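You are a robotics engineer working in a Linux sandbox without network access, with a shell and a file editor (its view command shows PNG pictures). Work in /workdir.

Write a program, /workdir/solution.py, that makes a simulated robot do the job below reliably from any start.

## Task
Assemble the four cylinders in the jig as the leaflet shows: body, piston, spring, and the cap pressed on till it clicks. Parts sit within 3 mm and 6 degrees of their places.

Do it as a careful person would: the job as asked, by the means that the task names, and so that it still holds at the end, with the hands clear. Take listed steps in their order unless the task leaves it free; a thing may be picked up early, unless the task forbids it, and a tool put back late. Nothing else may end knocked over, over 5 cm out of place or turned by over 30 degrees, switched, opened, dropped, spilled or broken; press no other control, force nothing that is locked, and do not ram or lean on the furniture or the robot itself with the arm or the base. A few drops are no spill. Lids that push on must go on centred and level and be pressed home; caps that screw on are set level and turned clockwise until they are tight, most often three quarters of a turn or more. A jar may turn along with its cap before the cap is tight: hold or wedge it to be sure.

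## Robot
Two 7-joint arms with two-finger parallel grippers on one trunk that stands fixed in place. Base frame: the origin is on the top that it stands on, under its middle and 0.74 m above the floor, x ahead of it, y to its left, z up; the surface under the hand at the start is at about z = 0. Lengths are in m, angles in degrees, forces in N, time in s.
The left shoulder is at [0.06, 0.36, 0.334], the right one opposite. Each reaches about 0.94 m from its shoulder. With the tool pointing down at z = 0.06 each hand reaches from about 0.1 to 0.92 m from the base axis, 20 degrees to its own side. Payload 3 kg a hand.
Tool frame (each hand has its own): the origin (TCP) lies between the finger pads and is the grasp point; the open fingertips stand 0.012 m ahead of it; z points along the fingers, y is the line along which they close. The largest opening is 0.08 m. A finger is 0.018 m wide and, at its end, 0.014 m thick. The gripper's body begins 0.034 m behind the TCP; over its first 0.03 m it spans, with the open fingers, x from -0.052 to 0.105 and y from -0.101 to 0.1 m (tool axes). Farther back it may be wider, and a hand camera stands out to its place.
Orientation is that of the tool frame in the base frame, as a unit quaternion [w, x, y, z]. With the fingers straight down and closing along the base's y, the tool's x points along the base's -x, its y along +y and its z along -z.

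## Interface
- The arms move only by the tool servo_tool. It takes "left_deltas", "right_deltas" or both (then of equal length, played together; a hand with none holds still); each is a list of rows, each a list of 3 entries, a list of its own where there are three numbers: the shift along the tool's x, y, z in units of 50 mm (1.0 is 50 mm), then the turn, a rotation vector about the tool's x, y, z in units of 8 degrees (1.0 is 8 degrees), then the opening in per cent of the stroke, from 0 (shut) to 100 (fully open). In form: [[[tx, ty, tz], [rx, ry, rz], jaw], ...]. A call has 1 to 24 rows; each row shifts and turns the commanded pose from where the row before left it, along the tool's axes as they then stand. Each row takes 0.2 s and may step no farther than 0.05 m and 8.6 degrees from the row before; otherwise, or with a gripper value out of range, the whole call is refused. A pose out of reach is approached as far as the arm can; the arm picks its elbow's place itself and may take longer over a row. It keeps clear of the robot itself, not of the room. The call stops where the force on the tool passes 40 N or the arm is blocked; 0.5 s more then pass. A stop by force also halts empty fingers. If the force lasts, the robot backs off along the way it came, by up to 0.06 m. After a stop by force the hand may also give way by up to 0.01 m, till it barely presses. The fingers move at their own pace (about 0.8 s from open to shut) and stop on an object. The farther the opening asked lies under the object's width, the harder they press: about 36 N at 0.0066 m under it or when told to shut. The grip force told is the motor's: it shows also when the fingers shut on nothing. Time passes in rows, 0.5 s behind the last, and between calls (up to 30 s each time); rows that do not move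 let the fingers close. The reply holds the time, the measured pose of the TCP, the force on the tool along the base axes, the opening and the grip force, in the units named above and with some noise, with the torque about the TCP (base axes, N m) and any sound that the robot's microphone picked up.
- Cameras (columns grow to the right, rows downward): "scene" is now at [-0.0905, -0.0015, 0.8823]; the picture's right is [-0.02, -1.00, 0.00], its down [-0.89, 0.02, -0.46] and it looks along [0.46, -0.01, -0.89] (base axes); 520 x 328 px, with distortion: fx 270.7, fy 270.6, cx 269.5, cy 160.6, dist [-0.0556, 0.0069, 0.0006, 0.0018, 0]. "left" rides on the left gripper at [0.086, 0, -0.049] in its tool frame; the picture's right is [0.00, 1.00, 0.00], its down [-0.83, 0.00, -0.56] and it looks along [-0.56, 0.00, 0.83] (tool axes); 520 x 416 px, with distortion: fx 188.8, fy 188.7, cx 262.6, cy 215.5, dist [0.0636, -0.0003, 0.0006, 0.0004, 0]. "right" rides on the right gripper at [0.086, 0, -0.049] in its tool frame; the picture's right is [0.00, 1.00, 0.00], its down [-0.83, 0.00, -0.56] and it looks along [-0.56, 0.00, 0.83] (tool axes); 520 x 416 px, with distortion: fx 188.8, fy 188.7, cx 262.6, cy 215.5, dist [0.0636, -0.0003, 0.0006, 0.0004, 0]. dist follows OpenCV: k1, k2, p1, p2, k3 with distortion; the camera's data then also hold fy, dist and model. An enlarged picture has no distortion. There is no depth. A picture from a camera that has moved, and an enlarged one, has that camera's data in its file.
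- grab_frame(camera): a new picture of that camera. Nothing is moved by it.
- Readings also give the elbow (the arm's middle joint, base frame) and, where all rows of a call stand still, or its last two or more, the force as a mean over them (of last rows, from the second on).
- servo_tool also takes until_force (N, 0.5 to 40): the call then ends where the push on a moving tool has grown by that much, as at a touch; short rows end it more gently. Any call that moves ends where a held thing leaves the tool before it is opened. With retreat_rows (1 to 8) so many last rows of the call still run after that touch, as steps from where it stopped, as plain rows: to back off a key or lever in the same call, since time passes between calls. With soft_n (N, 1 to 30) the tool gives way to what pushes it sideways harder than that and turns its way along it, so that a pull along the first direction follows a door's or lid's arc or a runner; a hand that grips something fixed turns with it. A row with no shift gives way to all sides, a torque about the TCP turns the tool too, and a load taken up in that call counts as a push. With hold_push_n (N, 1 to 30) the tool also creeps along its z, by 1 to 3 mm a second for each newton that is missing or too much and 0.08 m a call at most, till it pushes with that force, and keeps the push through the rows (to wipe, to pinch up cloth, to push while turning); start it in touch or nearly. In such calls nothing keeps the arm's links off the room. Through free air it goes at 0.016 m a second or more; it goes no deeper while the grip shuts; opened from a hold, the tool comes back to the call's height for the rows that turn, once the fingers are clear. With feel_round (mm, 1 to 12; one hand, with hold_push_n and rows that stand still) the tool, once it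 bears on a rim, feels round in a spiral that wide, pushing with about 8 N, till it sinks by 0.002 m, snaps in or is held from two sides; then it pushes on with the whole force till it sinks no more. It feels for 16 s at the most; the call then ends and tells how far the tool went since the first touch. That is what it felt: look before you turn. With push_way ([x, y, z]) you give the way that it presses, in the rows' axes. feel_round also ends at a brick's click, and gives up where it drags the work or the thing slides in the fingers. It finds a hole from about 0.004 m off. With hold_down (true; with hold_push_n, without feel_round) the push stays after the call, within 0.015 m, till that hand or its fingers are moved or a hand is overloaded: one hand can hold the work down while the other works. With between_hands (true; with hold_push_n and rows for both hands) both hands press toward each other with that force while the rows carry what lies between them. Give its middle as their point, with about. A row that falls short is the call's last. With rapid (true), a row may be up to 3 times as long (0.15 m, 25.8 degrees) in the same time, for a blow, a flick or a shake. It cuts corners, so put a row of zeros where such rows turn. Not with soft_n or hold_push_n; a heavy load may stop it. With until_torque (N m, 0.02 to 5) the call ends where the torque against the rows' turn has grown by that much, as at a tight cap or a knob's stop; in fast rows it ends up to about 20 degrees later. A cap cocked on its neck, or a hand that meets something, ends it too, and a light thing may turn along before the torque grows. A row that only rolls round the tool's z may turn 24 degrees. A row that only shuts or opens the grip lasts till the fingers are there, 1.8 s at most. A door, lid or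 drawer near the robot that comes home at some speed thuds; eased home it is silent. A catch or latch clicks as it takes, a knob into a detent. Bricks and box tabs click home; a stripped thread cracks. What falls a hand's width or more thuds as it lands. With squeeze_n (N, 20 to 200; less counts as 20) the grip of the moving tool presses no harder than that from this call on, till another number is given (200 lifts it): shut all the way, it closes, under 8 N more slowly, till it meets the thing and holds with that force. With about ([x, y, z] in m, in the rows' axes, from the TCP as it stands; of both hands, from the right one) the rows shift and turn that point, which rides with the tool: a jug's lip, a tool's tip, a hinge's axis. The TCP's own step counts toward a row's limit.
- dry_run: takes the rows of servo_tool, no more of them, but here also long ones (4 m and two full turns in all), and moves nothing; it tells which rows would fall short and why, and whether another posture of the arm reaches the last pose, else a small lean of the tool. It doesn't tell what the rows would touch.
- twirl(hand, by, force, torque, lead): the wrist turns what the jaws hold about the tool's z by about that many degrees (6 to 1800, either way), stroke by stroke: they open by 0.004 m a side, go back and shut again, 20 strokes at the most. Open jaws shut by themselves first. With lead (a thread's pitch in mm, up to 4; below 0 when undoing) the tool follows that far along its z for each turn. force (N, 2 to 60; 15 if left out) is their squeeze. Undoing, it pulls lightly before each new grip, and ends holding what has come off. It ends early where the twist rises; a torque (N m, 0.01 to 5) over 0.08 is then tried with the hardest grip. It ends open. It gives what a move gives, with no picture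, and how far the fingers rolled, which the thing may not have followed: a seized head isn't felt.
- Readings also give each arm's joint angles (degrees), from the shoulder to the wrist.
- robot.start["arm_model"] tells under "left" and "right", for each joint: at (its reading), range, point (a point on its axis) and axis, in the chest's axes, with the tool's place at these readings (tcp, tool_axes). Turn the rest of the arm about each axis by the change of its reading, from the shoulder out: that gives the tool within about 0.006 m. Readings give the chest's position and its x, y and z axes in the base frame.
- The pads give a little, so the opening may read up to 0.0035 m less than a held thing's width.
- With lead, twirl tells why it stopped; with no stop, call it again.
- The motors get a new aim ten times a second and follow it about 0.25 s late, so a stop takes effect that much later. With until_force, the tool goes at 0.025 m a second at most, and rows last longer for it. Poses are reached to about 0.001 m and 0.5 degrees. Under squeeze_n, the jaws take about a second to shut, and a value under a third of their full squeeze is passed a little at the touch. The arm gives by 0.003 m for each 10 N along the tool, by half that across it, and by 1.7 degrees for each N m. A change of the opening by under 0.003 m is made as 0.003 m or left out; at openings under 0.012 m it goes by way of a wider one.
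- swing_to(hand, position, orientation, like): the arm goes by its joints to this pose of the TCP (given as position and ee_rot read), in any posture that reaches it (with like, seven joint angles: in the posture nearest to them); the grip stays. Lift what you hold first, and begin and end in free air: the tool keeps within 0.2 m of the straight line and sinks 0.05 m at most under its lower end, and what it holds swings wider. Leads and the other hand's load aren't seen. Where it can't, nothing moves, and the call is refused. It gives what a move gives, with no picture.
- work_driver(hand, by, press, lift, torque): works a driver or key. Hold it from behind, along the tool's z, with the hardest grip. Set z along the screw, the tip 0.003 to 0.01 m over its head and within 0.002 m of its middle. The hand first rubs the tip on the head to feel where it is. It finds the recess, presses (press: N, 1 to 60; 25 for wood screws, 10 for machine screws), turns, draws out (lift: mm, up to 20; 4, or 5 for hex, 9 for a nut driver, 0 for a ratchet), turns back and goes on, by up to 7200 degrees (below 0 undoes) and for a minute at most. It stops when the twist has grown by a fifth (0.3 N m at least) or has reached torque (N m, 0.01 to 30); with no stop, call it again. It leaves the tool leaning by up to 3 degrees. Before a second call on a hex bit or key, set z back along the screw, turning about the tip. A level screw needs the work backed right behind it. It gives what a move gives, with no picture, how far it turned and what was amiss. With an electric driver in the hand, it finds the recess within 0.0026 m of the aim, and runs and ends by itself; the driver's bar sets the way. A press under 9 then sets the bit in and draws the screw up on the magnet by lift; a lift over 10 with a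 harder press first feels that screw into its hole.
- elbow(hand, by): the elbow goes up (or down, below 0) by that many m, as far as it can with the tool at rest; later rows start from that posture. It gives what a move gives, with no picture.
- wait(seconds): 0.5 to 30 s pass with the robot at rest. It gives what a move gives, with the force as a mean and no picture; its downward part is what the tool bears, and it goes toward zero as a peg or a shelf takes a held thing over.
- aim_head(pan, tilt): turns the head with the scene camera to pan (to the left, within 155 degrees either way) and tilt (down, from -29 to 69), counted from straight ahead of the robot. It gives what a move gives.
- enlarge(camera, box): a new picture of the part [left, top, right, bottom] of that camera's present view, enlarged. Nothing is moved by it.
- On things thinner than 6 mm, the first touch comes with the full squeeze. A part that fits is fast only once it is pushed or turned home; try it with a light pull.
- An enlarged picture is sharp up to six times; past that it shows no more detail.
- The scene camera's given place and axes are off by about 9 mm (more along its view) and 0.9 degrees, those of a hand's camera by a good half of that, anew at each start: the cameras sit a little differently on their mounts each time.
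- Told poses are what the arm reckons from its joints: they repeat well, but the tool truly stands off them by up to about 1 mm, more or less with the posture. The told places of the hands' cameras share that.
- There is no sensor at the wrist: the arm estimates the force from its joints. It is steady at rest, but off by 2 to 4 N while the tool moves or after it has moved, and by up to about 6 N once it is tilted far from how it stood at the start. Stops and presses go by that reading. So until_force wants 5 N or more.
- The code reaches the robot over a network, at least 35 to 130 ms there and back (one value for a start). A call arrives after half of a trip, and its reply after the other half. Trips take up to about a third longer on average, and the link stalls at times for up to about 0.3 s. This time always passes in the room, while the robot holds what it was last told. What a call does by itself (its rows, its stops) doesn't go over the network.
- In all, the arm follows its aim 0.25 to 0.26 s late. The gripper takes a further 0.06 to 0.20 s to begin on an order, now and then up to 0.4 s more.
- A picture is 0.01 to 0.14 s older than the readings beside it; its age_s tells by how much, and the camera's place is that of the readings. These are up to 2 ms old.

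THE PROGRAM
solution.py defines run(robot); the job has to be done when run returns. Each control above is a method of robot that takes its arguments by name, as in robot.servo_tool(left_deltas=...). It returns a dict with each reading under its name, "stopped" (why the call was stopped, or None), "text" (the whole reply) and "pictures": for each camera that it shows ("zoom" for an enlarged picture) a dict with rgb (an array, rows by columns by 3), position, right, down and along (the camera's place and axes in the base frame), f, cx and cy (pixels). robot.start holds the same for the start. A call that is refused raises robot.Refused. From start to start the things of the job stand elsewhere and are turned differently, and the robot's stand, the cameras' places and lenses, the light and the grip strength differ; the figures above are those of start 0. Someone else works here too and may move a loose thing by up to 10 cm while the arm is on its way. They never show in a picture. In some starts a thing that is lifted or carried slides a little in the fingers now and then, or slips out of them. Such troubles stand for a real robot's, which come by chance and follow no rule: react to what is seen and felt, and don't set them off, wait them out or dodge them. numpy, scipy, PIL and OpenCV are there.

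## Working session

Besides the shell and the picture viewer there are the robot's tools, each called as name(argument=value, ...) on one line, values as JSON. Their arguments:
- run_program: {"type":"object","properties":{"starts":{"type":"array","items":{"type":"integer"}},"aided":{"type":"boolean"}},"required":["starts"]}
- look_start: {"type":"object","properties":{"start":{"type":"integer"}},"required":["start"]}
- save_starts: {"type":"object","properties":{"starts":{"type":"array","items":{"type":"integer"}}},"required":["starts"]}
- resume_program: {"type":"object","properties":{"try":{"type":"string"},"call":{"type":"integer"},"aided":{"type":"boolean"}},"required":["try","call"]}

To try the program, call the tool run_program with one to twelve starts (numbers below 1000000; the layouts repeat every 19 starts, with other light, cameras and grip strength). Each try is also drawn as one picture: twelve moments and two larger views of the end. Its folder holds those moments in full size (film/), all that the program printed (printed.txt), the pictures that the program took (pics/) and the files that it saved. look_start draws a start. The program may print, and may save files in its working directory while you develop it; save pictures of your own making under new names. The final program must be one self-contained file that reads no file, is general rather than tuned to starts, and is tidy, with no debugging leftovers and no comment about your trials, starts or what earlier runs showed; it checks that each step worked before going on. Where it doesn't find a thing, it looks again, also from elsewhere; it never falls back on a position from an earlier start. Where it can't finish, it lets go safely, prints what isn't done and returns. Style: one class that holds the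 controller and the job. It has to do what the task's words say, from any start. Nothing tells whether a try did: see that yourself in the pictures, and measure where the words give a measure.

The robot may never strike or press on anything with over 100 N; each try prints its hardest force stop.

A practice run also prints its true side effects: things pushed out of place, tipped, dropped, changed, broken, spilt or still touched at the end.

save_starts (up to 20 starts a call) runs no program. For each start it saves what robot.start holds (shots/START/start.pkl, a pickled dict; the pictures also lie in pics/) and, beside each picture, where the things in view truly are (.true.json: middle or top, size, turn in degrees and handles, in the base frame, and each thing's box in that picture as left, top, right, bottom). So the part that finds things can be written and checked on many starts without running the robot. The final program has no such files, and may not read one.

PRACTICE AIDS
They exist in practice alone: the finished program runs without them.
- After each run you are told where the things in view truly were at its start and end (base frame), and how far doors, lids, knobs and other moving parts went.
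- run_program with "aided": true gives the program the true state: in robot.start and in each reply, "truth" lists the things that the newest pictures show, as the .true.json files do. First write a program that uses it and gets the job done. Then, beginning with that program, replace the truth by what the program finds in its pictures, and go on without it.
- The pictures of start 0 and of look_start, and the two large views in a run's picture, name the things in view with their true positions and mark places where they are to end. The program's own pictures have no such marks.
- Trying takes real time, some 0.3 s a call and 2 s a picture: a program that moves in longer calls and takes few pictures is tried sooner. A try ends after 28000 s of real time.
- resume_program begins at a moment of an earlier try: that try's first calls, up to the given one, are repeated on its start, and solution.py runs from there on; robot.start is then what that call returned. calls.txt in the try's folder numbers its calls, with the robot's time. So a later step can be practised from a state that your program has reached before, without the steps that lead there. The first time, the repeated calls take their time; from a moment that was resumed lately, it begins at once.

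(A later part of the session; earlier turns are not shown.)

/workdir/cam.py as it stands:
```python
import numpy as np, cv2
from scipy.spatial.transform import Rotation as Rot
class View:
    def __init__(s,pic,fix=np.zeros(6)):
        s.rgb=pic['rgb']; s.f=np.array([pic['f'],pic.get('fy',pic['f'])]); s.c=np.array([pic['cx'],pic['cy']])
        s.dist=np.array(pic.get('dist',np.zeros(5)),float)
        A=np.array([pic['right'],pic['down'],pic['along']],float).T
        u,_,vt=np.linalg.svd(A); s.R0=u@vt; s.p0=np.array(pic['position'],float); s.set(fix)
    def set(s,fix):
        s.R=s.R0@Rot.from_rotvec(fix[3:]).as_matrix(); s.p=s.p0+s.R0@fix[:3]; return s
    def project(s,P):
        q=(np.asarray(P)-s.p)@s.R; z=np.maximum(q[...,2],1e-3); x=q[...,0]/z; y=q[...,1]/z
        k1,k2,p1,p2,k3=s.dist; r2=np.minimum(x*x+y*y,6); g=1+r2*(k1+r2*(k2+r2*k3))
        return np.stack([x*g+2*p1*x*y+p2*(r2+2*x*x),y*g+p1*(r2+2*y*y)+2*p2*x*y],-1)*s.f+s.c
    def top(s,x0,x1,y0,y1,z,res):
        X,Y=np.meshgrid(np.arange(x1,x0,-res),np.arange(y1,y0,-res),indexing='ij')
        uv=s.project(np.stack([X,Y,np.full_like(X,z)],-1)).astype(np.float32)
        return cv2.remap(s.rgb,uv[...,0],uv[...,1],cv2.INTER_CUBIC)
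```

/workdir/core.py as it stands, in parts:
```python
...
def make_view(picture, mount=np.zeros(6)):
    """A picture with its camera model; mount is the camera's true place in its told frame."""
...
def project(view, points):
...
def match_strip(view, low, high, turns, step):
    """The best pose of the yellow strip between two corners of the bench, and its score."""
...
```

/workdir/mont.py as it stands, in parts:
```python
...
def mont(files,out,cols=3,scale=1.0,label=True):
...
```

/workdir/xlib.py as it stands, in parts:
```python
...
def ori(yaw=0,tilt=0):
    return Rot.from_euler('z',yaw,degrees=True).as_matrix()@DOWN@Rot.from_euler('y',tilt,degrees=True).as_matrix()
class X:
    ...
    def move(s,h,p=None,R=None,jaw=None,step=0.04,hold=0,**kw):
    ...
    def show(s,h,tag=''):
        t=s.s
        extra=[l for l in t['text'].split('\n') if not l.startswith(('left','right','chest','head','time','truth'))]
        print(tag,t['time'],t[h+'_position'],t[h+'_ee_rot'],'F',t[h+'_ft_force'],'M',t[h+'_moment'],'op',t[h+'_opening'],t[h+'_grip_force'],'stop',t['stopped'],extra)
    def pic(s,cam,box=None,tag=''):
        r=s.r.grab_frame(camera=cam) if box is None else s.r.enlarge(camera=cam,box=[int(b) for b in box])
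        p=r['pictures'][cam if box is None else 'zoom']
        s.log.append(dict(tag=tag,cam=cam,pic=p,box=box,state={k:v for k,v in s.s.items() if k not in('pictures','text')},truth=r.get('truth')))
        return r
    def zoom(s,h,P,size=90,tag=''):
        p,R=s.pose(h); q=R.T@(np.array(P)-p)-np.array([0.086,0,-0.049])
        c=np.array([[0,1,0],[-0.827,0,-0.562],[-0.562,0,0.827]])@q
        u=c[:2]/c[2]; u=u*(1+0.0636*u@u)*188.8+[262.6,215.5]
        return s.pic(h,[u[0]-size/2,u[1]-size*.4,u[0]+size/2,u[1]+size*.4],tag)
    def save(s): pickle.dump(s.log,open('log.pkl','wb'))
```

```bash
cd /workdir; cat src/20_motion.py; cat xlib.py; cat ba.py; cat mont.py
```

```text
class Assembler:
    """Holds the controller for both arms and the job."""

    def __init__(self, robot):
        self.robot = robot
        self.state = robot.start
        self.jaw = {hand: 100.0 for hand in HANDS}
        self.mount = {camera: np.zeros(6) for camera in HANDS + ("scene",)}
        self.jig = {}
        self.arm = {}
        for hand in HANDS:
            model, chest = robot.start["arm_model"][hand], np.array(robot.start["chest position"])
            self.arm[hand] = SimpleNamespace(
                at=np.radians(model["at"]), range=np.radians(model["range"]), axes=unit(np.array(model["axis"])),
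                points=np.array(model["point"]) + chest, tcp=np.array(model["tcp"]) + chest,
                tool=Rotation.from_matrix(np.array(model["tool_axes"]).T).as_matrix())

    # ---------------------------------------------------------------- kinematics

    def pose(self, hand):
        w, x, y, z = self.state[f"{hand}_ee_rot"]
        return np.array(self.state[f"{hand}_position"], float), Rotation.from_quat([x, y, z, w]).as_matrix()

    def joints(self, hand):
        return np.radians(self.state[f"{hand}_joint angles"])

    def shoulder(self, hand):
        return self.arm[hand].points[0]

    def outward(self, hand, point):
        """The level vector from a hand's shoulder to a point."""
        return (np.asarray(point) - self.shoulder(hand)) * [1, 1, 0]

    def chain(self, hand, joints):
        """The tool's place and axes, and each joint's point and axis, at these joint angles."""
        arm = self.arm[hand]
        turn, shift, points, axes = np.eye(3), np.zeros(3), [], []
        for point, axis, angle in zip(arm.points, arm.axes, joints - arm.at):
            points.append(turn @ point + shift)
            axes.append(turn @ axis)
            step = turned(axes[-1] * angle)
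            turn, shift = step @ turn, step @ (shift - points[-1]) + points[-1]
        return turn @ arm.tcp + shift, turn @ arm.tool, np.array(points), np.array(axes)

    def overrun(self, hand, joints, room):
        low, high = self.arm[hand].range.T
        return joints - np.clip(joints, low + room, high - room)

    def solve(self, hand, place, axes, joints):
        """The joint angles nearest to the given ones for a tool pose, or None."""
        for _ in range(20):
            tcp, tool, points, spins = self.chain(hand, joints)
            error = np.r_[place - tcp, 0.3 * tool @ turn_between(tool, axes)]
            if np.linalg.norm(error) < 5e-4:
                return joints
            slope = np.vstack([np.cross(spins, tcp - points).T, 0.3 * spins.T])
            joints = joints + np.linalg.solve(slope.T @ slope + 2e-5 * np.eye(7), slope.T @ error)
        return None

    def strain(self, hand, joints):
        """How awkward postures are: near joint ends, with the elbow swung out or the wrist flipped."""
        over = self.overrun(hand, joints, JOINT_ROOM) / JOINT_ROOM
        strain = 4 * np.sum(over ** 2, -1) + 1.5 * joints[..., 2] ** 2 + 0.1 * joints[..., 4] ** 2
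        return np.where(self.overrun(hand, joints, JOINT_LEAST_ROOM).any(-1), np.inf, strain)

    def postures(self, hand, place, axes):
        """The easiest posture of each kind for a tool pose, as (strain, joints), from a scan of the last joint."""
        tcp, _, points, spins = self.chain(hand, np.zeros(7))
        upper, fore, wrist_to_tcp = points[3] - points[0], points[4] - points[3], tcp - points[4]
        signs = np.round(spins.sum(1))
        q7 = np.tile(np.arange(*self.arm[hand].range[6], 0.03), 2) * signs[6]
        sixth = Rotation.from_matrix(axes) * Rotation.from_euler("z", -q7[:, None])
        back = sixth.inv().apply(points[0] - place + sixth.apply(wrist_to_tcp))
        bend = (np.sum(back ** 2, 1) - upper @ upper - fore @ fore) / (2 * np.linalg.norm(upper) * np.linalg.norm(fore))
        q4 = np.arctan2(upper[0], upper[2]) - np.arctan2(fore[0], fore[2]) + np.arccos(np.clip(bend, -1, 1))
        fourth_back = -Rotation.from_euler("y", -q4[:, None]).apply(upper) - fore
        sine = -back[:, 1] / fourth_back[:, 0]
        q5 = np.arcsin(np.clip(sine, -1, 1))
        q5 = np.where(np.arange(len(q5)) < len(q5) // 2, q5, wrapped(np.pi - q5))
        q6 = wrapped(np.arctan2(fourth_back[:, 0] * np.cos(q5), fourth_back[:, 2]) - np.arctan2(back[:, 0], back[:, 2]))
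        third = (sixth * Rotation.from_euler("YZY", -np.c_[q6, q5, q4])).as_matrix()
        q3 = np.arctan(-third[:, 2, 1] / (third[:, 2, 0] + 1e-12))
        second = third @ Rotation.from_euler("z", -q3[:, None]).as_matrix()
        q1, q2 = np.arctan2(-second[:, 0, 1], second[:, 1, 1]), np.arctan2(-second[:, 2, 0], second[:, 2, 2])
        joints = np.c_[q1, q2, q3, q4, q5, q6, q7] * signs
        strain = np.where((abs(bend) < 0.97) & (abs(sine) < 1), self.strain(hand, joints), np.inf)
        kinds = np.digitize(joints[:, 4], np.radians([-70, 70]))
        best = [np.argmin(np.where(kinds == kind, strain, np.inf)) for kind in np.unique(kinds[np.isfinite(strain)])]
        return [(float(strain[k]), joints[k]) for k in sorted(best, key=lambda k: strain[k])]

    def follow(self, hand, joints, poses):
        """The postures along straight tool moves through these poses, or None where a joint runs out."""
        start, path = self.chain(hand, joints)[:2], [joints]
        for end in poses:
            for place, axes in between(start, end, 0.04, 15):
                joints = self.solve(hand, place, axes, joints)
                if joints is None or self.overrun(hand, joints, JOINT_LEAST_ROOM * 0.7).any():
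                    return None
                path.append(joints)
            start = end
        return path

    # ---------------------------------------------------------------- motion

    def rows(self, hand, poses, step):
        rows, last = [], self.pose(hand)
        for end in poses:
            for place, axes in between(last, end, step, 8):
                shift, turn = last[1].T @ (place - last[0]), np.degrees(turn_between(last[1], axes))
                rows.append([(shift / 0.05).tolist(), (turn / 8).tolist(), self.jaw[hand]])
                last = (place, axes)
        return rows

    def servo(self, hand, rows, **options):
        """Plays rows; tells whether they all ran."""
        for first in range(0, len(rows), 24):
            self.state = self.robot.servo_tool(**{f"{hand}_deltas": rows[first:first + 24]}, **options)
            if self.state["stopped"] or "out of reach" in self.state["text"]:
                return False
        return True

    def glide(self, hand, place, axes=None, step=0.03, **options):
        axes = self.pose(hand)[1] if axes is None else axes
        return self.servo(hand, self.rows(hand, [(np.asarray(place, float), axes)], step), **options)

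    def swing(self, hand, place, axes, joints):
        x, y, z, w = Rotation.from_matrix(axes).as_quat()
        try:
            self.state = self.robot.swing_to(hand=hand, position=[float(v) for v in place],
                                             orientation=[w, x, y, z], like=np.degrees(joints).tolist())
        except self.robot.Refused:
            return False
        return not self.state["stopped"]

    def set_jaw(self, hand, opening, **options):
        self.jaw[hand] = float(np.clip(opening / STROKE, 0, 1) * 100)
        self.servo(hand, [[[0, 0, 0], [0, 0, 0], self.jaw[hand]]] * 3, **options)
        return self.state[f"{hand}_opening"]

    # ---------------------------------------------------------------- cameras

    def frame(self, camera):
        view = make_view(self.robot.grab_frame(camera=camera)["pictures"][camera], self.mount[camera])
        return view

    def enlarge(self, camera, box):
        reply = self.robot.enlarge(camera=camera, box=[int(round(v)) for v in box])
        return make_view(reply["pictures"]["zoom"], self.mount[camera])
import numpy as np, cv2, pickle, time
from scipy.spatial.transform import Rotation as Rot
DOWN=np.array([[-1,0,0],[0,1,0],[0,0,-1.]])
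def ori(yaw=0,tilt=0):
    return Rot.from_euler('z',yaw,degrees=True).as_matrix()@DOWN@Rot.from_euler('y',tilt,degrees=True).as_matrix()
class X:
    def __init__(s,robot):
        s.r=robot; s.s=robot.start; s.jaw={h:min(100,s.s[h+'_opening']/0.08*100) for h in('left','right')}; s.log=[]
    def pose(s,h):
        q=s.s[h+'_ee_rot']; return np.array(s.s[h+'_position']),Rot.from_quat([q[1],q[2],q[3],q[0]]).as_matrix()
    def move(s,h,p=None,R=None,jaw=None,step=0.04,hold=0,**kw):
        p0,R0=s.pose(h); p=p0 if p is None else np.array(p,float); R=R0 if R is None else R
        if jaw is not None: s.jaw[h]=jaw
        rv=Rot.from_matrix(R0.T@R).as_rotvec()
        n=int(max(1,np.ceil(np.linalg.norm(p-p0)/step),np.ceil(np.degrees(np.linalg.norm(rv))/8)))
        rows=[]
        for i in range(n):
            Ri=R0@Rot.from_rotvec(rv*i/n).as_matrix()
            rows.append([(Ri.T@(p-p0)/n/0.05).tolist(),(np.degrees(rv)/n/8).tolist(),s.jaw[h]])
        rows+=[[[0,0,0],[0,0,0],s.jaw[h]]]*hold
        for k in range(0,len(rows),24):
            s.s=s.r.servo_tool(**{h+'_deltas':rows[k:k+24]},**kw)
            if s.s['stopped']: break
        return s.s
    def show(s,h,tag=''):
        t=s.s
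        extra=[l for l in t['text'].split('\n') if not l.startswith(('left','right','chest','head','time','truth'))]
        print(tag,t['time'],t[h+'_position'],t[h+'_ee_rot'],'F',t[h+'_ft_force'],'M',t[h+'_moment'],'op',t[h+'_opening'],t[h+'_grip_force'],'stop',t['stopped'],extra)
    def pic(s,cam,box=None,tag=''):
        r=s.r.grab_frame(camera=cam) if box is None else s.r.enlarge(camera=cam,box=[int(b) for b in box])
        p=r['pictures'][cam if box is None else 'zoom']
        s.log.append(dict(tag=tag,cam=cam,pic=p,box=box,state={k:v for k,v in s.s.items() if k not in('pictures','text')},truth=r.get('truth')))
        return r
    def zoom(s,h,P,size=90,tag=''):
        p,R=s.pose(h); q=R.T@(np.array(P)-p)-np.array([0.086,0,-0.049])
        c=np.array([[0,1,0],[-0.827,0,-0.562],[-0.562,0,0.827]])@q
        u=c[:2]/c[2]; u=u*(1+0.0636*u@u)*188.8+[262.6,215.5]
        return s.pic(h,[u[0]-size/2,u[1]-size*.4,u[0]+size/2,u[1]+size*.4],tag)
    def save(s): pickle.dump(s.log,open('log.pkl','wb'))
import pickle,cv2,numpy as np
from cam import *
from scipy.optimize import least_squares
np.set_printoptions(precision=3,suppress=True,linewidth=200)
def sample(img,uv):
    return cv2.remap(img,uv[...,0].astype(np.float32),uv[...,1].astype(np.float32),cv2.INTER_CUBIC,borderMode=cv2.BORDER_REPLICATE)
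def seek(v,P,T,reach):
    uv=v.project(P); t=v.project(P+1e-4*T)-uv; t/=np.linalg.norm(t,axis=1)[:,None]; n=np.c_[-t[:,1],t[:,0]]
    s=np.arange(-reach-1.5,reach+1.51,0.25)
    img=cv2.GaussianBlur(v.rgb.astype(np.float32),(0,0),0.7)
    pr=sample(img,uv[:,None]+s[None,:,None]*n[:,None])
    g=np.linalg.norm(pr[:,4:]-pr[:,:-4],axis=2); s=s[2:-2]
    k=np.argmax(g*np.exp(-0.5*(s/reach)**2),1); 
    i=np.arange(len(P)); 
    for _ in range(3):
        k=np.clip(k,1,len(s)-2); k=k+(g[i,k+1]>g[i,k])-1*((g[i,k-1]>g[i,k])&(g[i,k+1]<=g[i,k]))
    ok=(k>0)&(k<len(s)-1); k=np.clip(k,1,len(s)-2)
    a,b,c=g[i,k-1],g[i,k],g[i,k+1]
    d=s[k]+0.25*np.clip(0.5*(a-c)/np.minimum(a-2*b+c,-1e-6),-1,1)
    h,w=v.rgb.shape[:2]
    ok&=(uv[:,0]>4)&(uv[:,0]<w-5)&(uv[:,1]>4)&(uv[:,1]<h-5)&(b>8)
    return uv+d[:,None]*n,n,ok
def strip(g):
    pitch,ll,lw,sl,sw,off=g; P=[];T=[]
    def rect(cu,cv,a,b,n,m):
        for sg in(-1,1):
            for t in np.linspace(-.8,.8,n): P.append([cv+sg*b/2,cu+t*a/2,0]);T.append([0,1,0])
            for t in np.linspace(-.6,.6,m): P.append([cv+t*b/2,cu+sg*a/2,0]);T.append([1,0,0])
    for k in range(4): rect((k-1.5)*pitch,0,ll,lw,10,6)
    rect(0,off,sl,sw,30,5)
    return np.array(P),np.array(T,float)
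def place(P,T,j):
    R=Rot.from_euler('z',j[3]).as_matrix(); return P@R.T+j[:3],T@R.T
def coarse(v,j):
    top=v.top(j[0]-0.03,j[0]+0.03,j[1],j[1]+0.07,j[2],0.0005).astype(float)
    m=(top[...,0]>1.8*top[...,1])&(top[...,0]>60)
    if m.sum()<900: return None
    r,c=np.nonzero(m); return np.array([j[0]+0.03-r.mean()*0.0005-j[0],j[1]+0.07-c.mean()*0.0005-j[1]-0.034,0,0])
def solve(V,j0,g0,freez=True,freeg=True,verbose=True):
    offs=[coarse(v,j0) for v in V]; V=[v for v,o in zip(V,offs) if o is not None]; offs=[o for o in offs if o is not None]
    M=[]
    for v,o in zip(V,offs):
        j=j0+o
        for reach in (3,2):
            m=seek(v,*place(*strip(g0),j),reach)
            f=lambda d:(((v.project(place(*strip(g0),j+d)[0])-m[0])*m[1]).sum(1))[m[2]]
            j=j+least_squares(f,np.zeros(4),loss='cauchy',f_scale=0.5,x_scale=0.001).x
        M.append(m)
    x=np.r_[np.zeros(6),j0,g0]
    def res(x,split=False):
        P,T=place(*strip(x[10:]),x[6:10])
        r=[(((v.set(x[:6]).project(P)-m[0])*m[1]).sum(1))[m[2]] for v,m in zip(V,M)]
        return r if split else np.r_[np.concatenate(r),(x[8]-j0[2])*(0 if freez else 1e5),(x[10:]-g0)*(0 if freeg else 1e5)]
    for it in range(3):
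        x=least_squares(res,x,loss='soft_l1' if it==0 else 'cauchy',f_scale=0.3,x_scale=0.001).x
        res(x); M=[seek(v,*place(*strip(x[10:]),x[6:10]),1.5) for v in V]
    if verbose: print(len(V),'fix',x[:3]*1e3,np.degrees(x[3:6]),'jig',x[6:9]*1e3,np.degrees(x[9]).round(2),'geo',x[10:]*1e3,'med',np.array([np.median(abs(r)) for r in res(x,True)]))
    return x
G0=np.array([0.068,0.032,0.011,0.248,0.0155,0])
if __name__=='__main__':
    L=pickle.load(open('runs/005_start0/log.pkl','rb'))
    V=[View(l['pic']) for l in L if l['tag']=='cal']
    j0=np.array([0.263,-0.022,0.012,0])
    solve(V[:10],j0,G0); solve(V[:6],j0,G0);solve(V[6:10],j0,G0); solve(V[10:],j0,G0); solve(V[10:14],j0,G0)
import sys,cv2,numpy as np
def mont(files,out,cols=3,scale=1.0,label=True):
    ims=[cv2.imread(f) if isinstance(f,str) else f for f in files]
    h=max(i.shape[0] for i in ims); w=max(i.shape[1] for i in ims)
    T=[]
    for f,i in zip(files,ims):
        t=np.zeros((h,w,3),np.uint8); t[:i.shape[0],:i.shape[1]]=i
        if scale!=1: t=cv2.resize(t,None,fx=scale,fy=scale,interpolation=cv2.INTER_CUBIC if scale>1 else cv2.INTER_AREA)
        if label and isinstance(f,str): cv2.putText(t,f.split('/')[-1][:-4],(3,12),0,0.4,(0,255,255),1)
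        T.append(t)
    while len(T)%cols: T.append(T[0]*0)
    cv2.imwrite(out,np.vstack([np.hstack(T[j:j+cols]) for j in range(0,len(T),cols)]))
if __name__=='__main__':
    mont(sys.argv[4:],sys.argv[1],int(sys.argv[2]),float(sys.argv[3]))
```

View /workdir/start0/pics/000_scene.png

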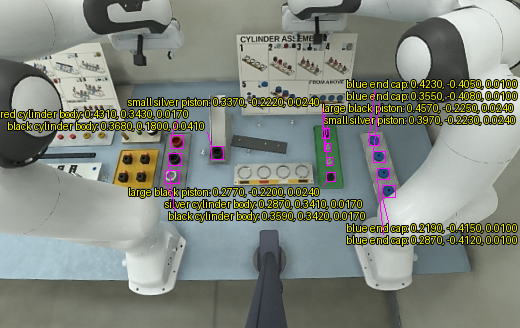

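```bash
cd /workdir; python3 mont.py v/all.png 4 0.9 $(for i in $(seq 0 18); do echo shots/$i/pics/000_scene.png; done); ls v; ls runs; cat shots/0/pics/000_scene.true.json | head -c 3000
```

```text
a.png
all.png
b.png
m0.png
m18.png
m9.png
s0.png
002_start1
003_start0
004_start0
005_start0
006_start0
007_start0
008_start0
{"time_s": 0.0, "things": [{"name": "black cylinder body", "centre": [0.368, 0.18, 0.041], "size": [0.04, 0.04, 0.025], "yaw": -90.0, "tilt": 0, "foot_top_z": [0.028, 0.053], "box": [211, 146, 223, 159]}, {"name": "small silver piston", "centre": [0.397, -0.223, 0.024], "size": [0.023, 0.023, 0.039], "yaw": -91.0, "tilt": 0, "foot_top_z": [0.004, 0.043], "box": [324, 143, 330, 151]}, {"name": "return spring", "centre": [0.39, 0.07, 0.007], "size": [0.014, 0.014, 0.014], "yaw": 67.0, "tilt": 90, "foot_top_z": [-0.003, 0.016]}, {"name": "red cylinder body", "centre": [0.431, 0.343, 0.017], "size": [0.04, 0.04, 0.025], "yaw": -89.0, "tilt": 0, "foot_top_z": [0.004, 0.029], "box": [171, 135, 183, 148]}, {"name": "large black piston", "centre": [0.277, -0.22, 0.024], "size": [0.029, 0.029, 0.039], "yaw": -91.0, "tilt": 0, "foot_top_z": [0.004, 0.043], "box": [326, 172, 335, 181]}, {"name": "return spring", "centre": [0.521, -0.101, 0.007], "size": [0.014, 0.014, 0.014], "yaw": -16.0, "tilt": 0, "foot_top_z": [0.0, 0.014]}, {"name": "silver cylinder body", "centre": [0.287, 0.341, 0.017], "size": [0.04, 0.04, 0.025], "yaw": -89.0, "tilt": 0, "foot_top_z": [0.004, 0.029], "box": [165, 170, 179, 183]}, {"name": "large black piston", "centre": [0.457, -0.225, 0.024], "size": [0.029, 0.029, 0.039], "yaw": -91.0, "tilt": 0, "foot_top_z": [0.004, 0.043], "box": [322, 128, 329, 138]}, {"name": "return spring", "centre": [0.389, 0.241, 0.007], "size": [0.014, 0.014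, 0.014], "yaw": -171.0, "tilt": 0, "foot_top_z": [0.0, 0.014]}, {"name": "black cylinder body", "centre": [0.359, 0.342, 0.017], "size": [0.04, 0.04, 0.025], "yaw": -89.0, "tilt": 0, "foot_top_z": [0.004, 0.029], "box": [168, 153, 181, 165]}, {"name": "small silver piston", "centre": [0.337, -0.222, 0.024], "size": [0.023, 0.023, 0.039], "yaw": -91.0, "tilt": 0, "foot_top_z": [0.004, 0.043], "box": [326, 157, 332, 165]}, {"name": "return spring", "centre": [0.512, 0.03, 0.007], "size": [0.014, 0.014, 0.014], "yaw": 144.0, "tilt": 0, "foot_top_z": [0.0, 0.014]}, {"name": "blue end cap", "centre": [0.219, -0.415, 0.01], "size": [0.04, 0.04, 0.012], "yaw": -87.0, "tilt": 0, "foot_top_z": [0.004, 0.016], "box": [382, 185, 395, 197]}, {"name": "blue end cap", "centre": [0.287, -0.412, 0.01], "size": [0.04, 0.04, 0.012], "yaw": -87.0, "tilt": 0, "foot_top_z": [0.004, 0.016], "box": [377, 168, 389, 179]}, {"name": "blue end cap", "centre": [0.355, -0.408, 0.01], "size": [0.04, 0.04, 0.012], "yaw": -87.0, "tilt": 0, "foot_top_z": [0.004, 0.016], "box": [373, 151, 385, 162]}, {"name": "blue end cap", "centre": [0.423, -0.405, 0.01], "size": [0.04, 0.04, 0.012], "yaw": -87.0, "tilt": 0, "foot_top_z": [0.004, 0.016], "box": [369, 135, 379, 145]}]}
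```

View /workdir/v/all.png

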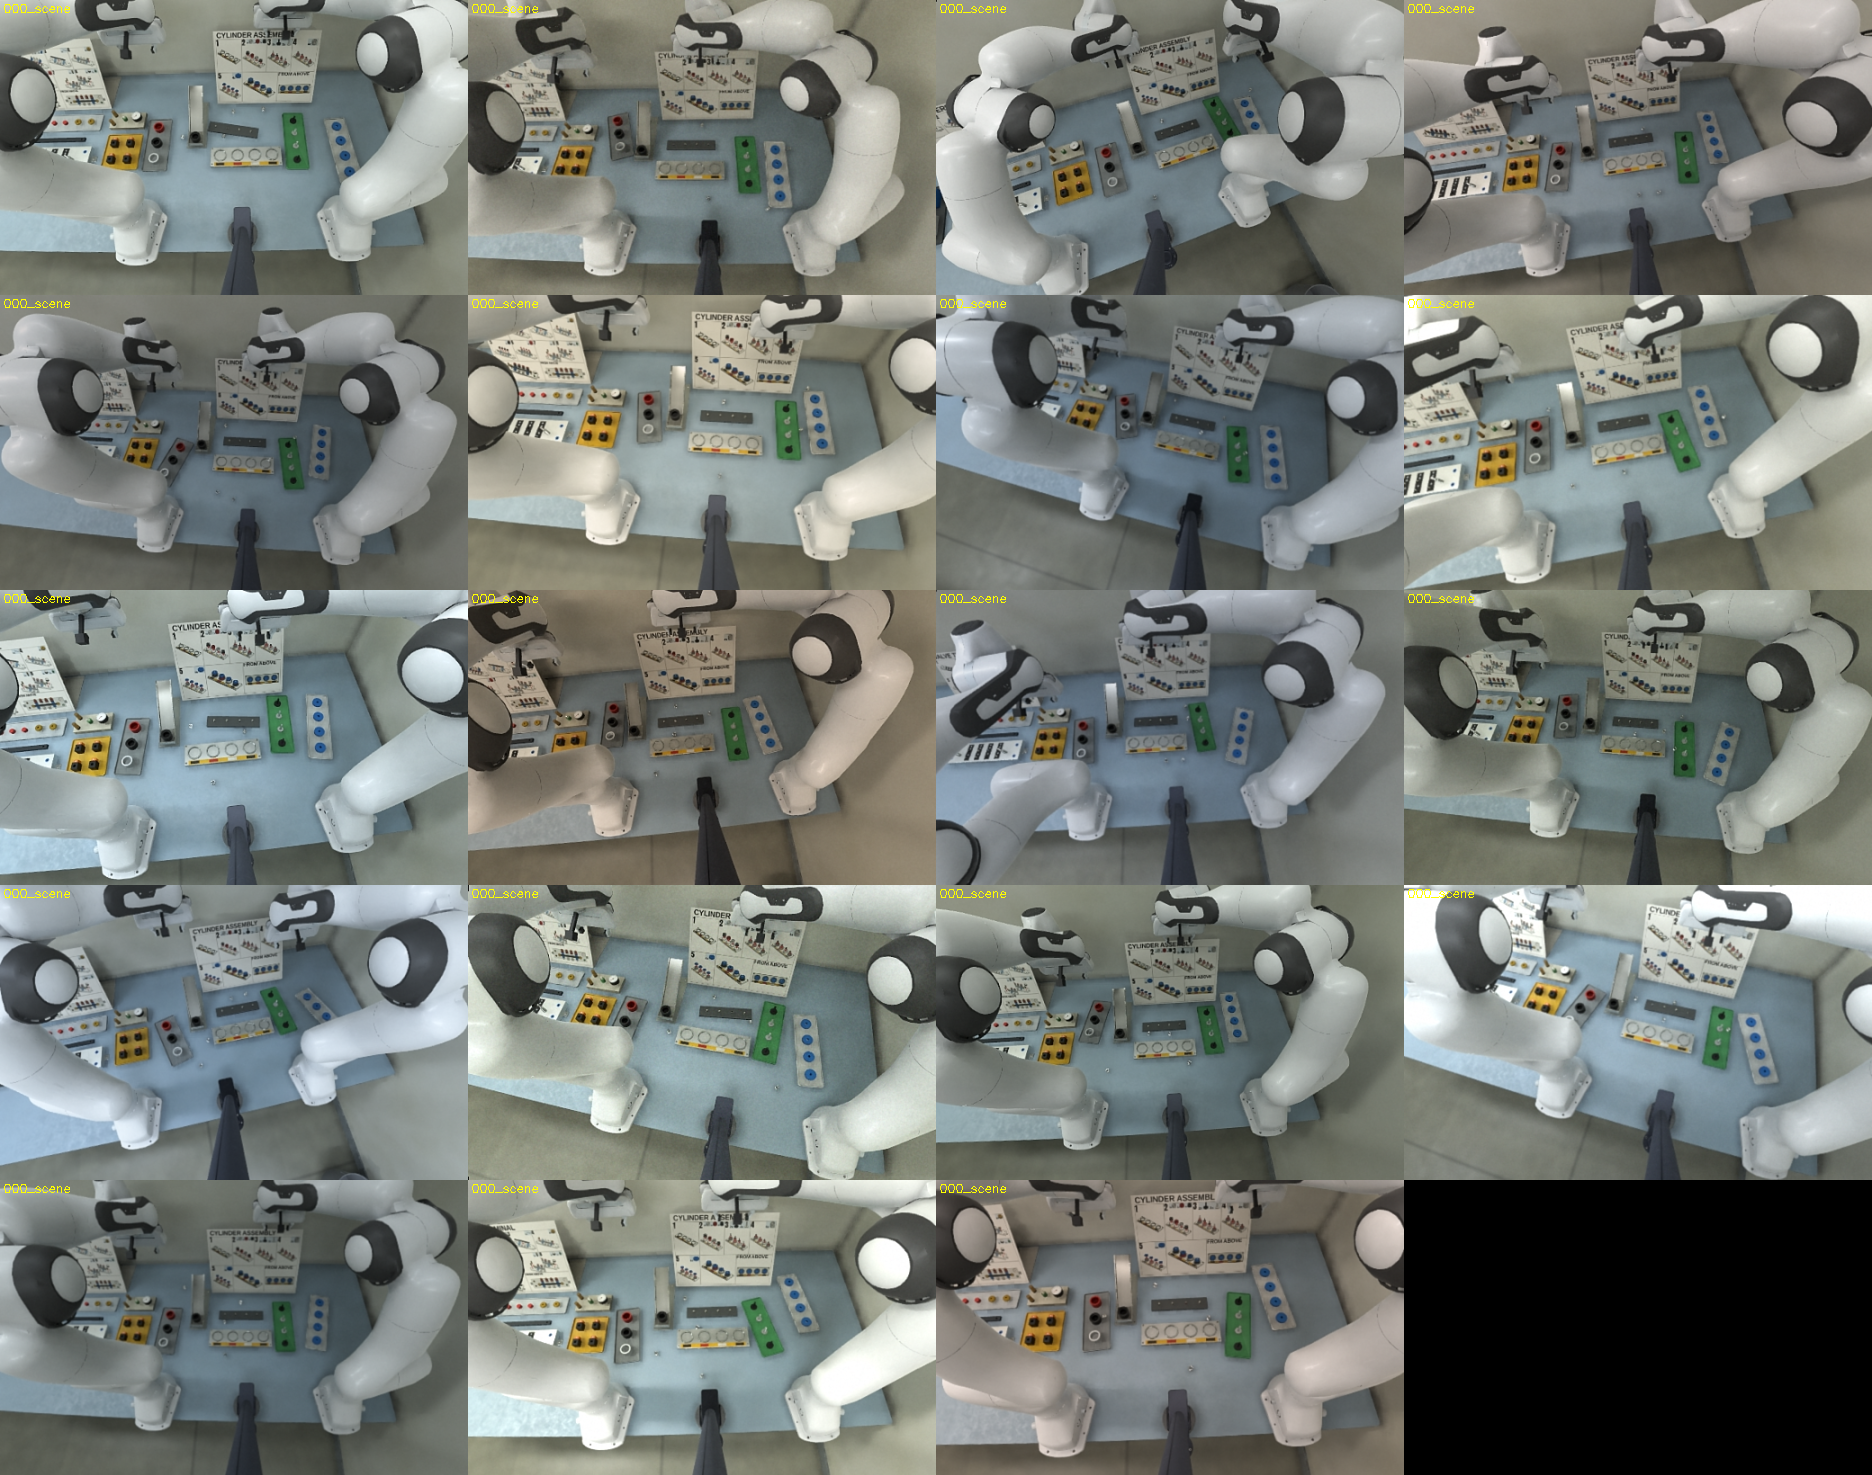

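```bash
cd /workdir; cat xlib.py > solution.py; cat >> solution.py <<'EOF'
def run(robot):
    x=X(robot)
    def sw(h,p,R,like=None):
        q=Rot.from_matrix(R).as_quat()
        try:
            x.s=robot.swing_to(hand=h,position=list(map(float,p)),orientation=[q[3],q[0],q[1],q[2]],**({'like':like} if like else {}))
            x.show(h,'swing'); print(x.s[h+'_joint angles'])
        except robot.Refused as e: print('refused',e)
    sw('right',[0.40,-0.2,0.33],ori(0))
    sw('left',[0.40,0.25,0.33],ori(-90,-50),[0,-10,0,130,0,60,90])
    for yaw in (0,90,180):
        x.move('right',[0.40,-0.2,0.33],ori(yaw))
        x.pic('left',tag='hand')
        x.zoom('left',[0.40,-0.2,0.39],170,tag='hand')
    x.move('right',[0.40,-0.2,0.33],ori(90))
    x.move('right',[0.40,-0.12,0.38],ori(90,-45))
    x.move('right',[0.40,-0.08,0.40],ori(90,-85),jaw=30)
    x.pic('left',tag='hand')
    x.zoom('left',[0.40,-0.08,0.40],200,tag='hand')
    x.save()
EOF
```

```text
(no output)
```

run_program(starts=[0], aided=true)

```text
start 0: the program ran to its end; ended at 21 s after 16 calls; force stops 0; side effects: none; picture: runs/009_start0/film.png
truly, at the start (base frame, m): black cylinder body middle [0.368, 0.18, 0.041], turned -90.0 degrees; small silver piston middle [0.397, -0.223, 0.024], turned -91.0 degrees; return spring middle [0.39, 0.07, 0.007], turned 67.0 degrees; red cylinder body middle [0.431, 0.343, 0.017], turned -89.0 degrees; large black piston middle [0.277, -0.22, 0.024], turned -91.0 degrees; return spring middle [0.521, -0.101, 0.007], turned -16.0 degrees; silver cylinder body middle [0.287, 0.341, 0.017], turned -89.0 degrees; large black piston middle [0.457, -0.225, 0.024], turned -91.0 degrees; return spring middle [0.389, 0.241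, 0.007], turned -171.0 degrees; black cylinder body middle [0.359, 0.342, 0.017], turned -89.0 degrees; small silver piston middle [0.337, -0.222, 0.024], turned -91.0 degrees; return spring middle [0.512, 0.03, 0.007], turned 144.0 degrees; blue end cap middle [0.219, -0.415, 0.01], turned -87.0 degrees; blue end cap middle [0.287, -0.412, 0.01], turned -87.0 degrees; blue end cap middle [0.355, -0.408, 0.01], turned -87.0 degrees; blue end cap middle [0.423, -0.405, 0.01], turned -87.0 degrees
truly, at the end (base frame, m): black cylinder body middle [0.368, 0.18, 0.041], turned -90.0 degrees; small silver piston middle [0.397, -0.223, 0.024], turned -91.0 degrees; return spring middle [0.39, 0.07, 0.007], turned 67.0 degrees; red cylinder body middle [0.431, 0.343, 0.017], turned -89.0 degrees; large black piston middle [0.277, -0.22, 0.024], turned -91.0 degrees; return spring middle [0.521, -0.101, 0.007], turned -16.0 degrees; silver cylinder body middle [0.287, 0.341, 0.017], turned -89.0 degrees; large black piston middle [0.457, -0.225, 0.024], turned -91.0 degrees; return spring middle [0.389, 0.241, 0.007], turned -171.0 degrees; black cylinder body middle [0.359, 0.342, 0.017], turned -89.0 degrees; small silver piston middle [0.337, -0.222, 0.024], turned -91.0 degrees; return spring middle [0.512, 0.03, 0.007], turned 144.0 degrees; blue end cap middle [0.219, -0.415, 0.01], turned -87.0 degrees; blue end cap middle [0.287, -0.412, 0.01], turned -87.0 degrees; blue end cap middle [0.355, -0.408, 0.01], turned -87.0 degrees; blue end cap middle [0.423, -0.405, 0.01], turned -87.0 degrees
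swing 2.1 [0.3994, -0.2002, 0.3304] [0.002, 0.0, 1.0, 0.001] F [0.9, -0.1, 0.1] M [0.0, 0.15, -0.07] op 0.08 0.0 stop None []
[19.0, -30.8, 5.8, 149.1, 3.4, 61.4, 22.4]
swing 6.8 [0.4004, 0.25, 0.3302] [0.297, 0.64, 0.642, -0.298] F [0.7, 0.7, 2.2] M [0.16, 0.15, -0.2] op 0.08 0.1 stop None []
[-112.8, 81.1, 109.0, 159.7, -29.9, 53.9, -55.7]
```

```bash
cd /workdir; cat > t2.py <<'EOF'
import pickle,numpy as np,cv2
from core import *
from mont import mont
L=pickle.load(open('runs/009_start0/log.pkl','rb'))
ims=[]
for l in L[1::2]:
    v=make_view(l['pic']); s=l['state']
    q=s['right_ee_rot']; R=Rotation.from_quat([q[1],q[2],q[3],q[0]]).as_matrix(); p=np.array(s['right_position'])
    im=cv2.resize(v.rgb.astype(np.uint8)[...,::-1],None,fx=1.8,fy=1.8,interpolation=cv2.INTER_CUBIC)
    d=R.T@(p-v.place); ax=np.argmax(abs(d)); o=[i for i in range(3) if i!=ax]
    for a in np.arange(-0.12,0.121,0.02):
        for b in np.arange(-0.2 if ax!=2 else -0.12,0.021 if ax!=2 else 0.121,0.02):
            P=np.zeros(3);P[o[0]]=a;P[o[1]]=b
            if ax==2: P[2]=-0.05
            u=(project(v,p+R@P)+0.5)*1.8-0.5
            cv2.circle(im,tuple(int(round(t)) for t in u),2,(0,0,255) if abs(a)<1e-6 or abs(b)<1e-6 else (0,255,0),-1)
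    ims.append(im)
mont(ims,'v/a.png',2)
EOF
python3 t2.py
```

```text
(no output)
```

View /workdir/v/a.png

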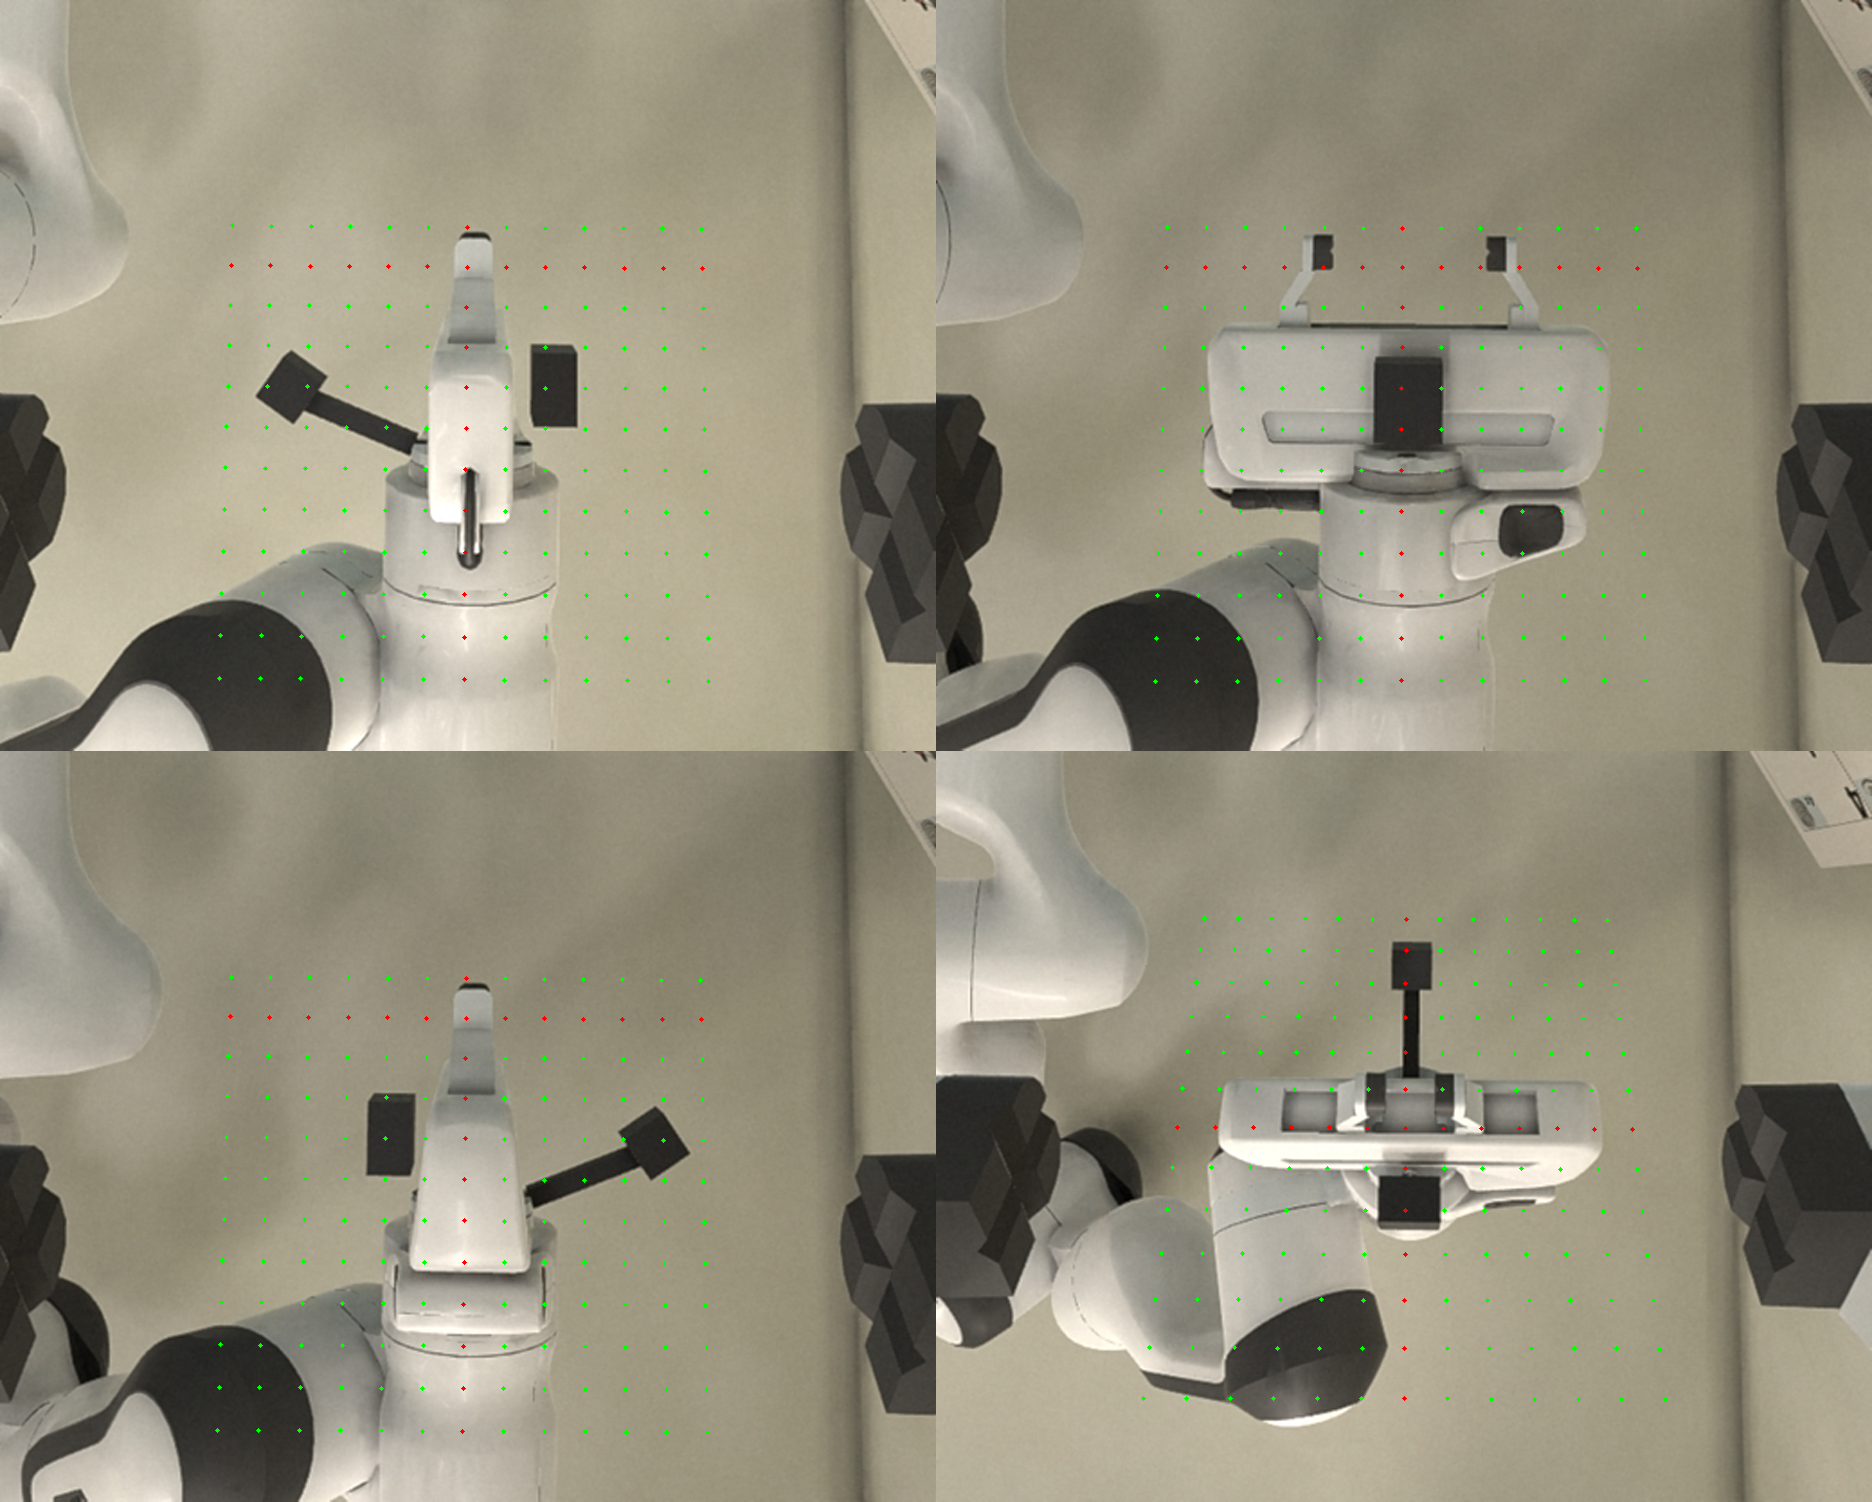

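```bash
cd /workdir; python3 - <<'EOF'
import pickle,numpy as np,json,glob
s=pickle.load(open('shots/0/start.pkl','rb'))
print(s.keys()); print(s['arm_model']['right']['range']); print(s['text'])
from core import *
from types import SimpleNamespace as NS
for i in range(19):
    s=pickle.load(open(f'shots/{i}/start.pkl','rb'))
    v=make_view(s['pictures']['scene'])
    sc,j=match_strip(v,(0.12,-0.45),(0.55,0.45),np.radians([-4,0,4]),0.003)
    print(i,j.round(3),s['left_position'],s['right_position'],s['head pan, tilt'],s['chest position'],np.round(s['right_joint angles']))
EOF
```

```text
dict_keys(['stopped', 'text', 'time', 'left_position', 'left_ee_rot', 'left_ft_force', 'left_moment', 'left_opening', 'left_grip_force', 'left_joint angles', 'left_elbow', 'right_position', 'right_ee_rot', 'right_ft_force', 'right_moment', 'right_opening', 'right_grip_force', 'right_joint angles', 'right_elbow', 'chest position', 'chest axes', 'head pan, tilt', 'pictures', 'arm_model'])
[[-164.0, 164.0], [-99.0, 99.0], [-164.0, 164.0], [6.0, 174.0], [-164.0, 164.0], [-33.0, 179.0], [-209.0, 119.0]]
time: 0.0
left_position: [0.554, 0.3323, 0.3209]
left_ee_rot: [0.0, 0.0, 1.0, 0.0]
left_ft_force: [0.0, 0.0, 0.0]
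left_moment: [0.0, 0.0, 0.0]
left_opening: 0.08
left_grip_force: 0.1
left_joint angles: [-0.5, -8.3, 3.6, 129.8, 0.6, 58.4, 2.7]
left_elbow: [0.0961, 0.355, 0.659]
right_position: [0.6647, -0.1552, 0.2822]
right_ee_rot: [0.0, 0.0, 1.0, 0.0]
right_ft_force: [0.0, 0.0, 0.0]
right_moment: [0.0, 0.0, 0.0]
right_opening: 0.08
right_grip_force: 0.1
right_joint angles: [14.1, 18.1, 5.1, 101.8, -1.8, 60.2, 19.9]
right_elbow: [0.2291, -0.3099, 0.609]
chest position: [0.0001, 0.0001, 0.3337]
chest axes: [[1.0, 0.0, 0.0], [0.0, 1.0, 0.0], [0.0, 0.0, 1.0]]
head pan, tilt: [-1.2, 62.6]
0 [ 0.28  -0.023  0.012  0.   ] [0.554, 0.3323, 0.3209] [0.6647, -0.1552, 0.2822] [-1.2, 62.6] [0.0001, 0.0001, 0.3337] [ 14.  18.   5. 102.  -2.  60.  20.]
1 [0.268 0.082 0.012 0.   ] [0.5086, 0.468, 0.334] [0.6423, 0.0334, 0.2699] [-0.2, 60.1] [0.0, 0.0001, 0.334] [30. 31.  6. 84. -3. 65. 36.]
2 [ 0.256 -0.206  0.012  0.   ] [0.6693, -0.055, 0.2494] [0.4146, -0.4899, 0.35] [-20.6, 62.7] [-0.0001, 0.0, 0.334] [-19. -31.  -1. 147.  -0.  65. -20.]
3 [ 0.265 -0.023  0.012  0.   ] [0.4721, 0.3011, 0.2808] [0.4928, -0.1707, 0.3233] [-10.1, 61.6] [-0.0002, 0.0001, 0.3342] [  9. -13.  14. 134.   4.  59.  21.]
4 [0.262 0.031 0.012 0.   ] [0.5443, 0.3909, 0.251] [0.6264, -0.0504, 0.2425] [4.1, 59.9] [-0.0, 0.0, 0.3338] [ 24.  22.   5. 102.  -2.  56.  30.]
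5 [ 0.28  -0.029  0.012  0.   ] [0.508, 0.3276, 0.3351] [0.5699, -0.1752, 0.2516] [3.2, 64.3] [0.0, -0.0, 0.3342] [ 15.   5.   5. 125.  -0.  50.  20.]
6 [0.25  0.079 0.012 0.   ] [0.4966, 0.4527, 0.2687] [0.611, -0.0476, 0.2563] [14.5, 65.1] [0.0002, -0.0001, 0.3341] [ 24.  19.   6. 105.  -2.  56.  31.]
7 [ 0.262 -0.011  0.012  0.   ] [0.4424, 0.3359, 0.3154] [0.5294, -0.145, 0.2453] [-10.5, 64.2] [-0.0, 0.0001, 0.3339] [ 20.   1.   5. 131.  -0.  48.  25.]
8 [0.247 0.034 0.012 0.   ] [0.5871, 0.3735, 0.3332] [0.5342, -0.1065, 0.3235] [-5.6, 63.4] [0.0, -0.0001, 0.334] [ 22.  -1.   6. 121.   0.  60.  28.]
9 [0.217 0.085 0.012 0.   ] [0.46, 0.5085, 0.3348] [0.5658, 0.0265, 0.3265] [-6.0, 66.2] [-0.0002, 0.0001, 0.3338] [33. 16.  5. 99. -1. 66. 38.]
10 [0.268 0.067 0.012 0.   ] [0.3463, 0.4419, 0.3196] [0.5396, 0.0535, 0.3278] [-5.0, 63.9] [0.0, 0.0, 0.3339] [37. 15.  4. 99. -1. 66. 42.]
11 [0.268 0.1   0.012 0.   ] [0.4742, 0.476, 0.2775] [0.6018, 0.0137, 0.2851] [4.6, 62.7] [-0.0002, -0.0, 0.3339] [30. 21.  5. 96. -2. 62. 36.]
12 [ 0.283 -0.104  0.012  0.   ] [0.6222, 0.101, 0.3275] [0.5027, -0.3469, 0.283] [-12.4, 64.2] [0.0002, 0.0001, 0.3339] [  1. -14.   0. 142.   0.  52.   2.]
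13 [0.256 0.076 0.012 0.   ] [0.4704, 0.5087, 0.3099] [0.6002, -0.0228, 0.2666] [10.5, 63.7] [-0.0001, -0.0002, 0.334] [ 27.  19.   5. 103.  -2.  58.  33.]
14 [0.259 0.037 0.012 0.   ] [0.5406, 0.3875, 0.2416] [0.6558, -0.0562, 0.3001] [-3.5, 61.6] [-0.0001, -0.0001, 0.3339] [22. 23.  6. 92. -2. 65. 28.]
15 [0.256 0.076 0.012 0.   ] [0.5014, 0.4737, 0.3263] [0.5431, -0.0128, 0.3043] [14.9, 64.9] [-0.0001, 0.0001, 0.3339] [ 31.   9.   5. 111.  -1.  60.  36.]
16 [0.265 0.016 0.012 0.   ] [0.5369, 0.4041, 0.2989] [0.6748, -0.1221, 0.2904] [0.4, 62.7] [-0.0, -0.0001, 0.3338] [16. 21.  6. 96. -2. 63. 23.]
17 [ 0.265 -0.017  0.012  0.   ] [0.5843, 0.3163, 0.3287] [0.568, -0.0949, 0.3485] [-1.0, 63.0] [0.0001, -0.0001, 0.334] [ 23.   4.   5. 112.  -0.  65.  28.]
18 [ 0.268 -0.023  0.012  0.   ] [0.615, 0.2672, 0.2578] [0.5769, -0.2361, 0.2937] [-1.9, 64.0] [0.0001, 0.0001, 0.3338] [  9.  -0.   5. 125.   0.  55.  14.]
```

```bash
cd /workdir; ls runs/004_start0/pics/*.png | wc -l; python3 mont.py v/a.png 5 0.72 $(ls runs/004_start0/pics/*zoom*.png | head -25)
```

```text
22
```

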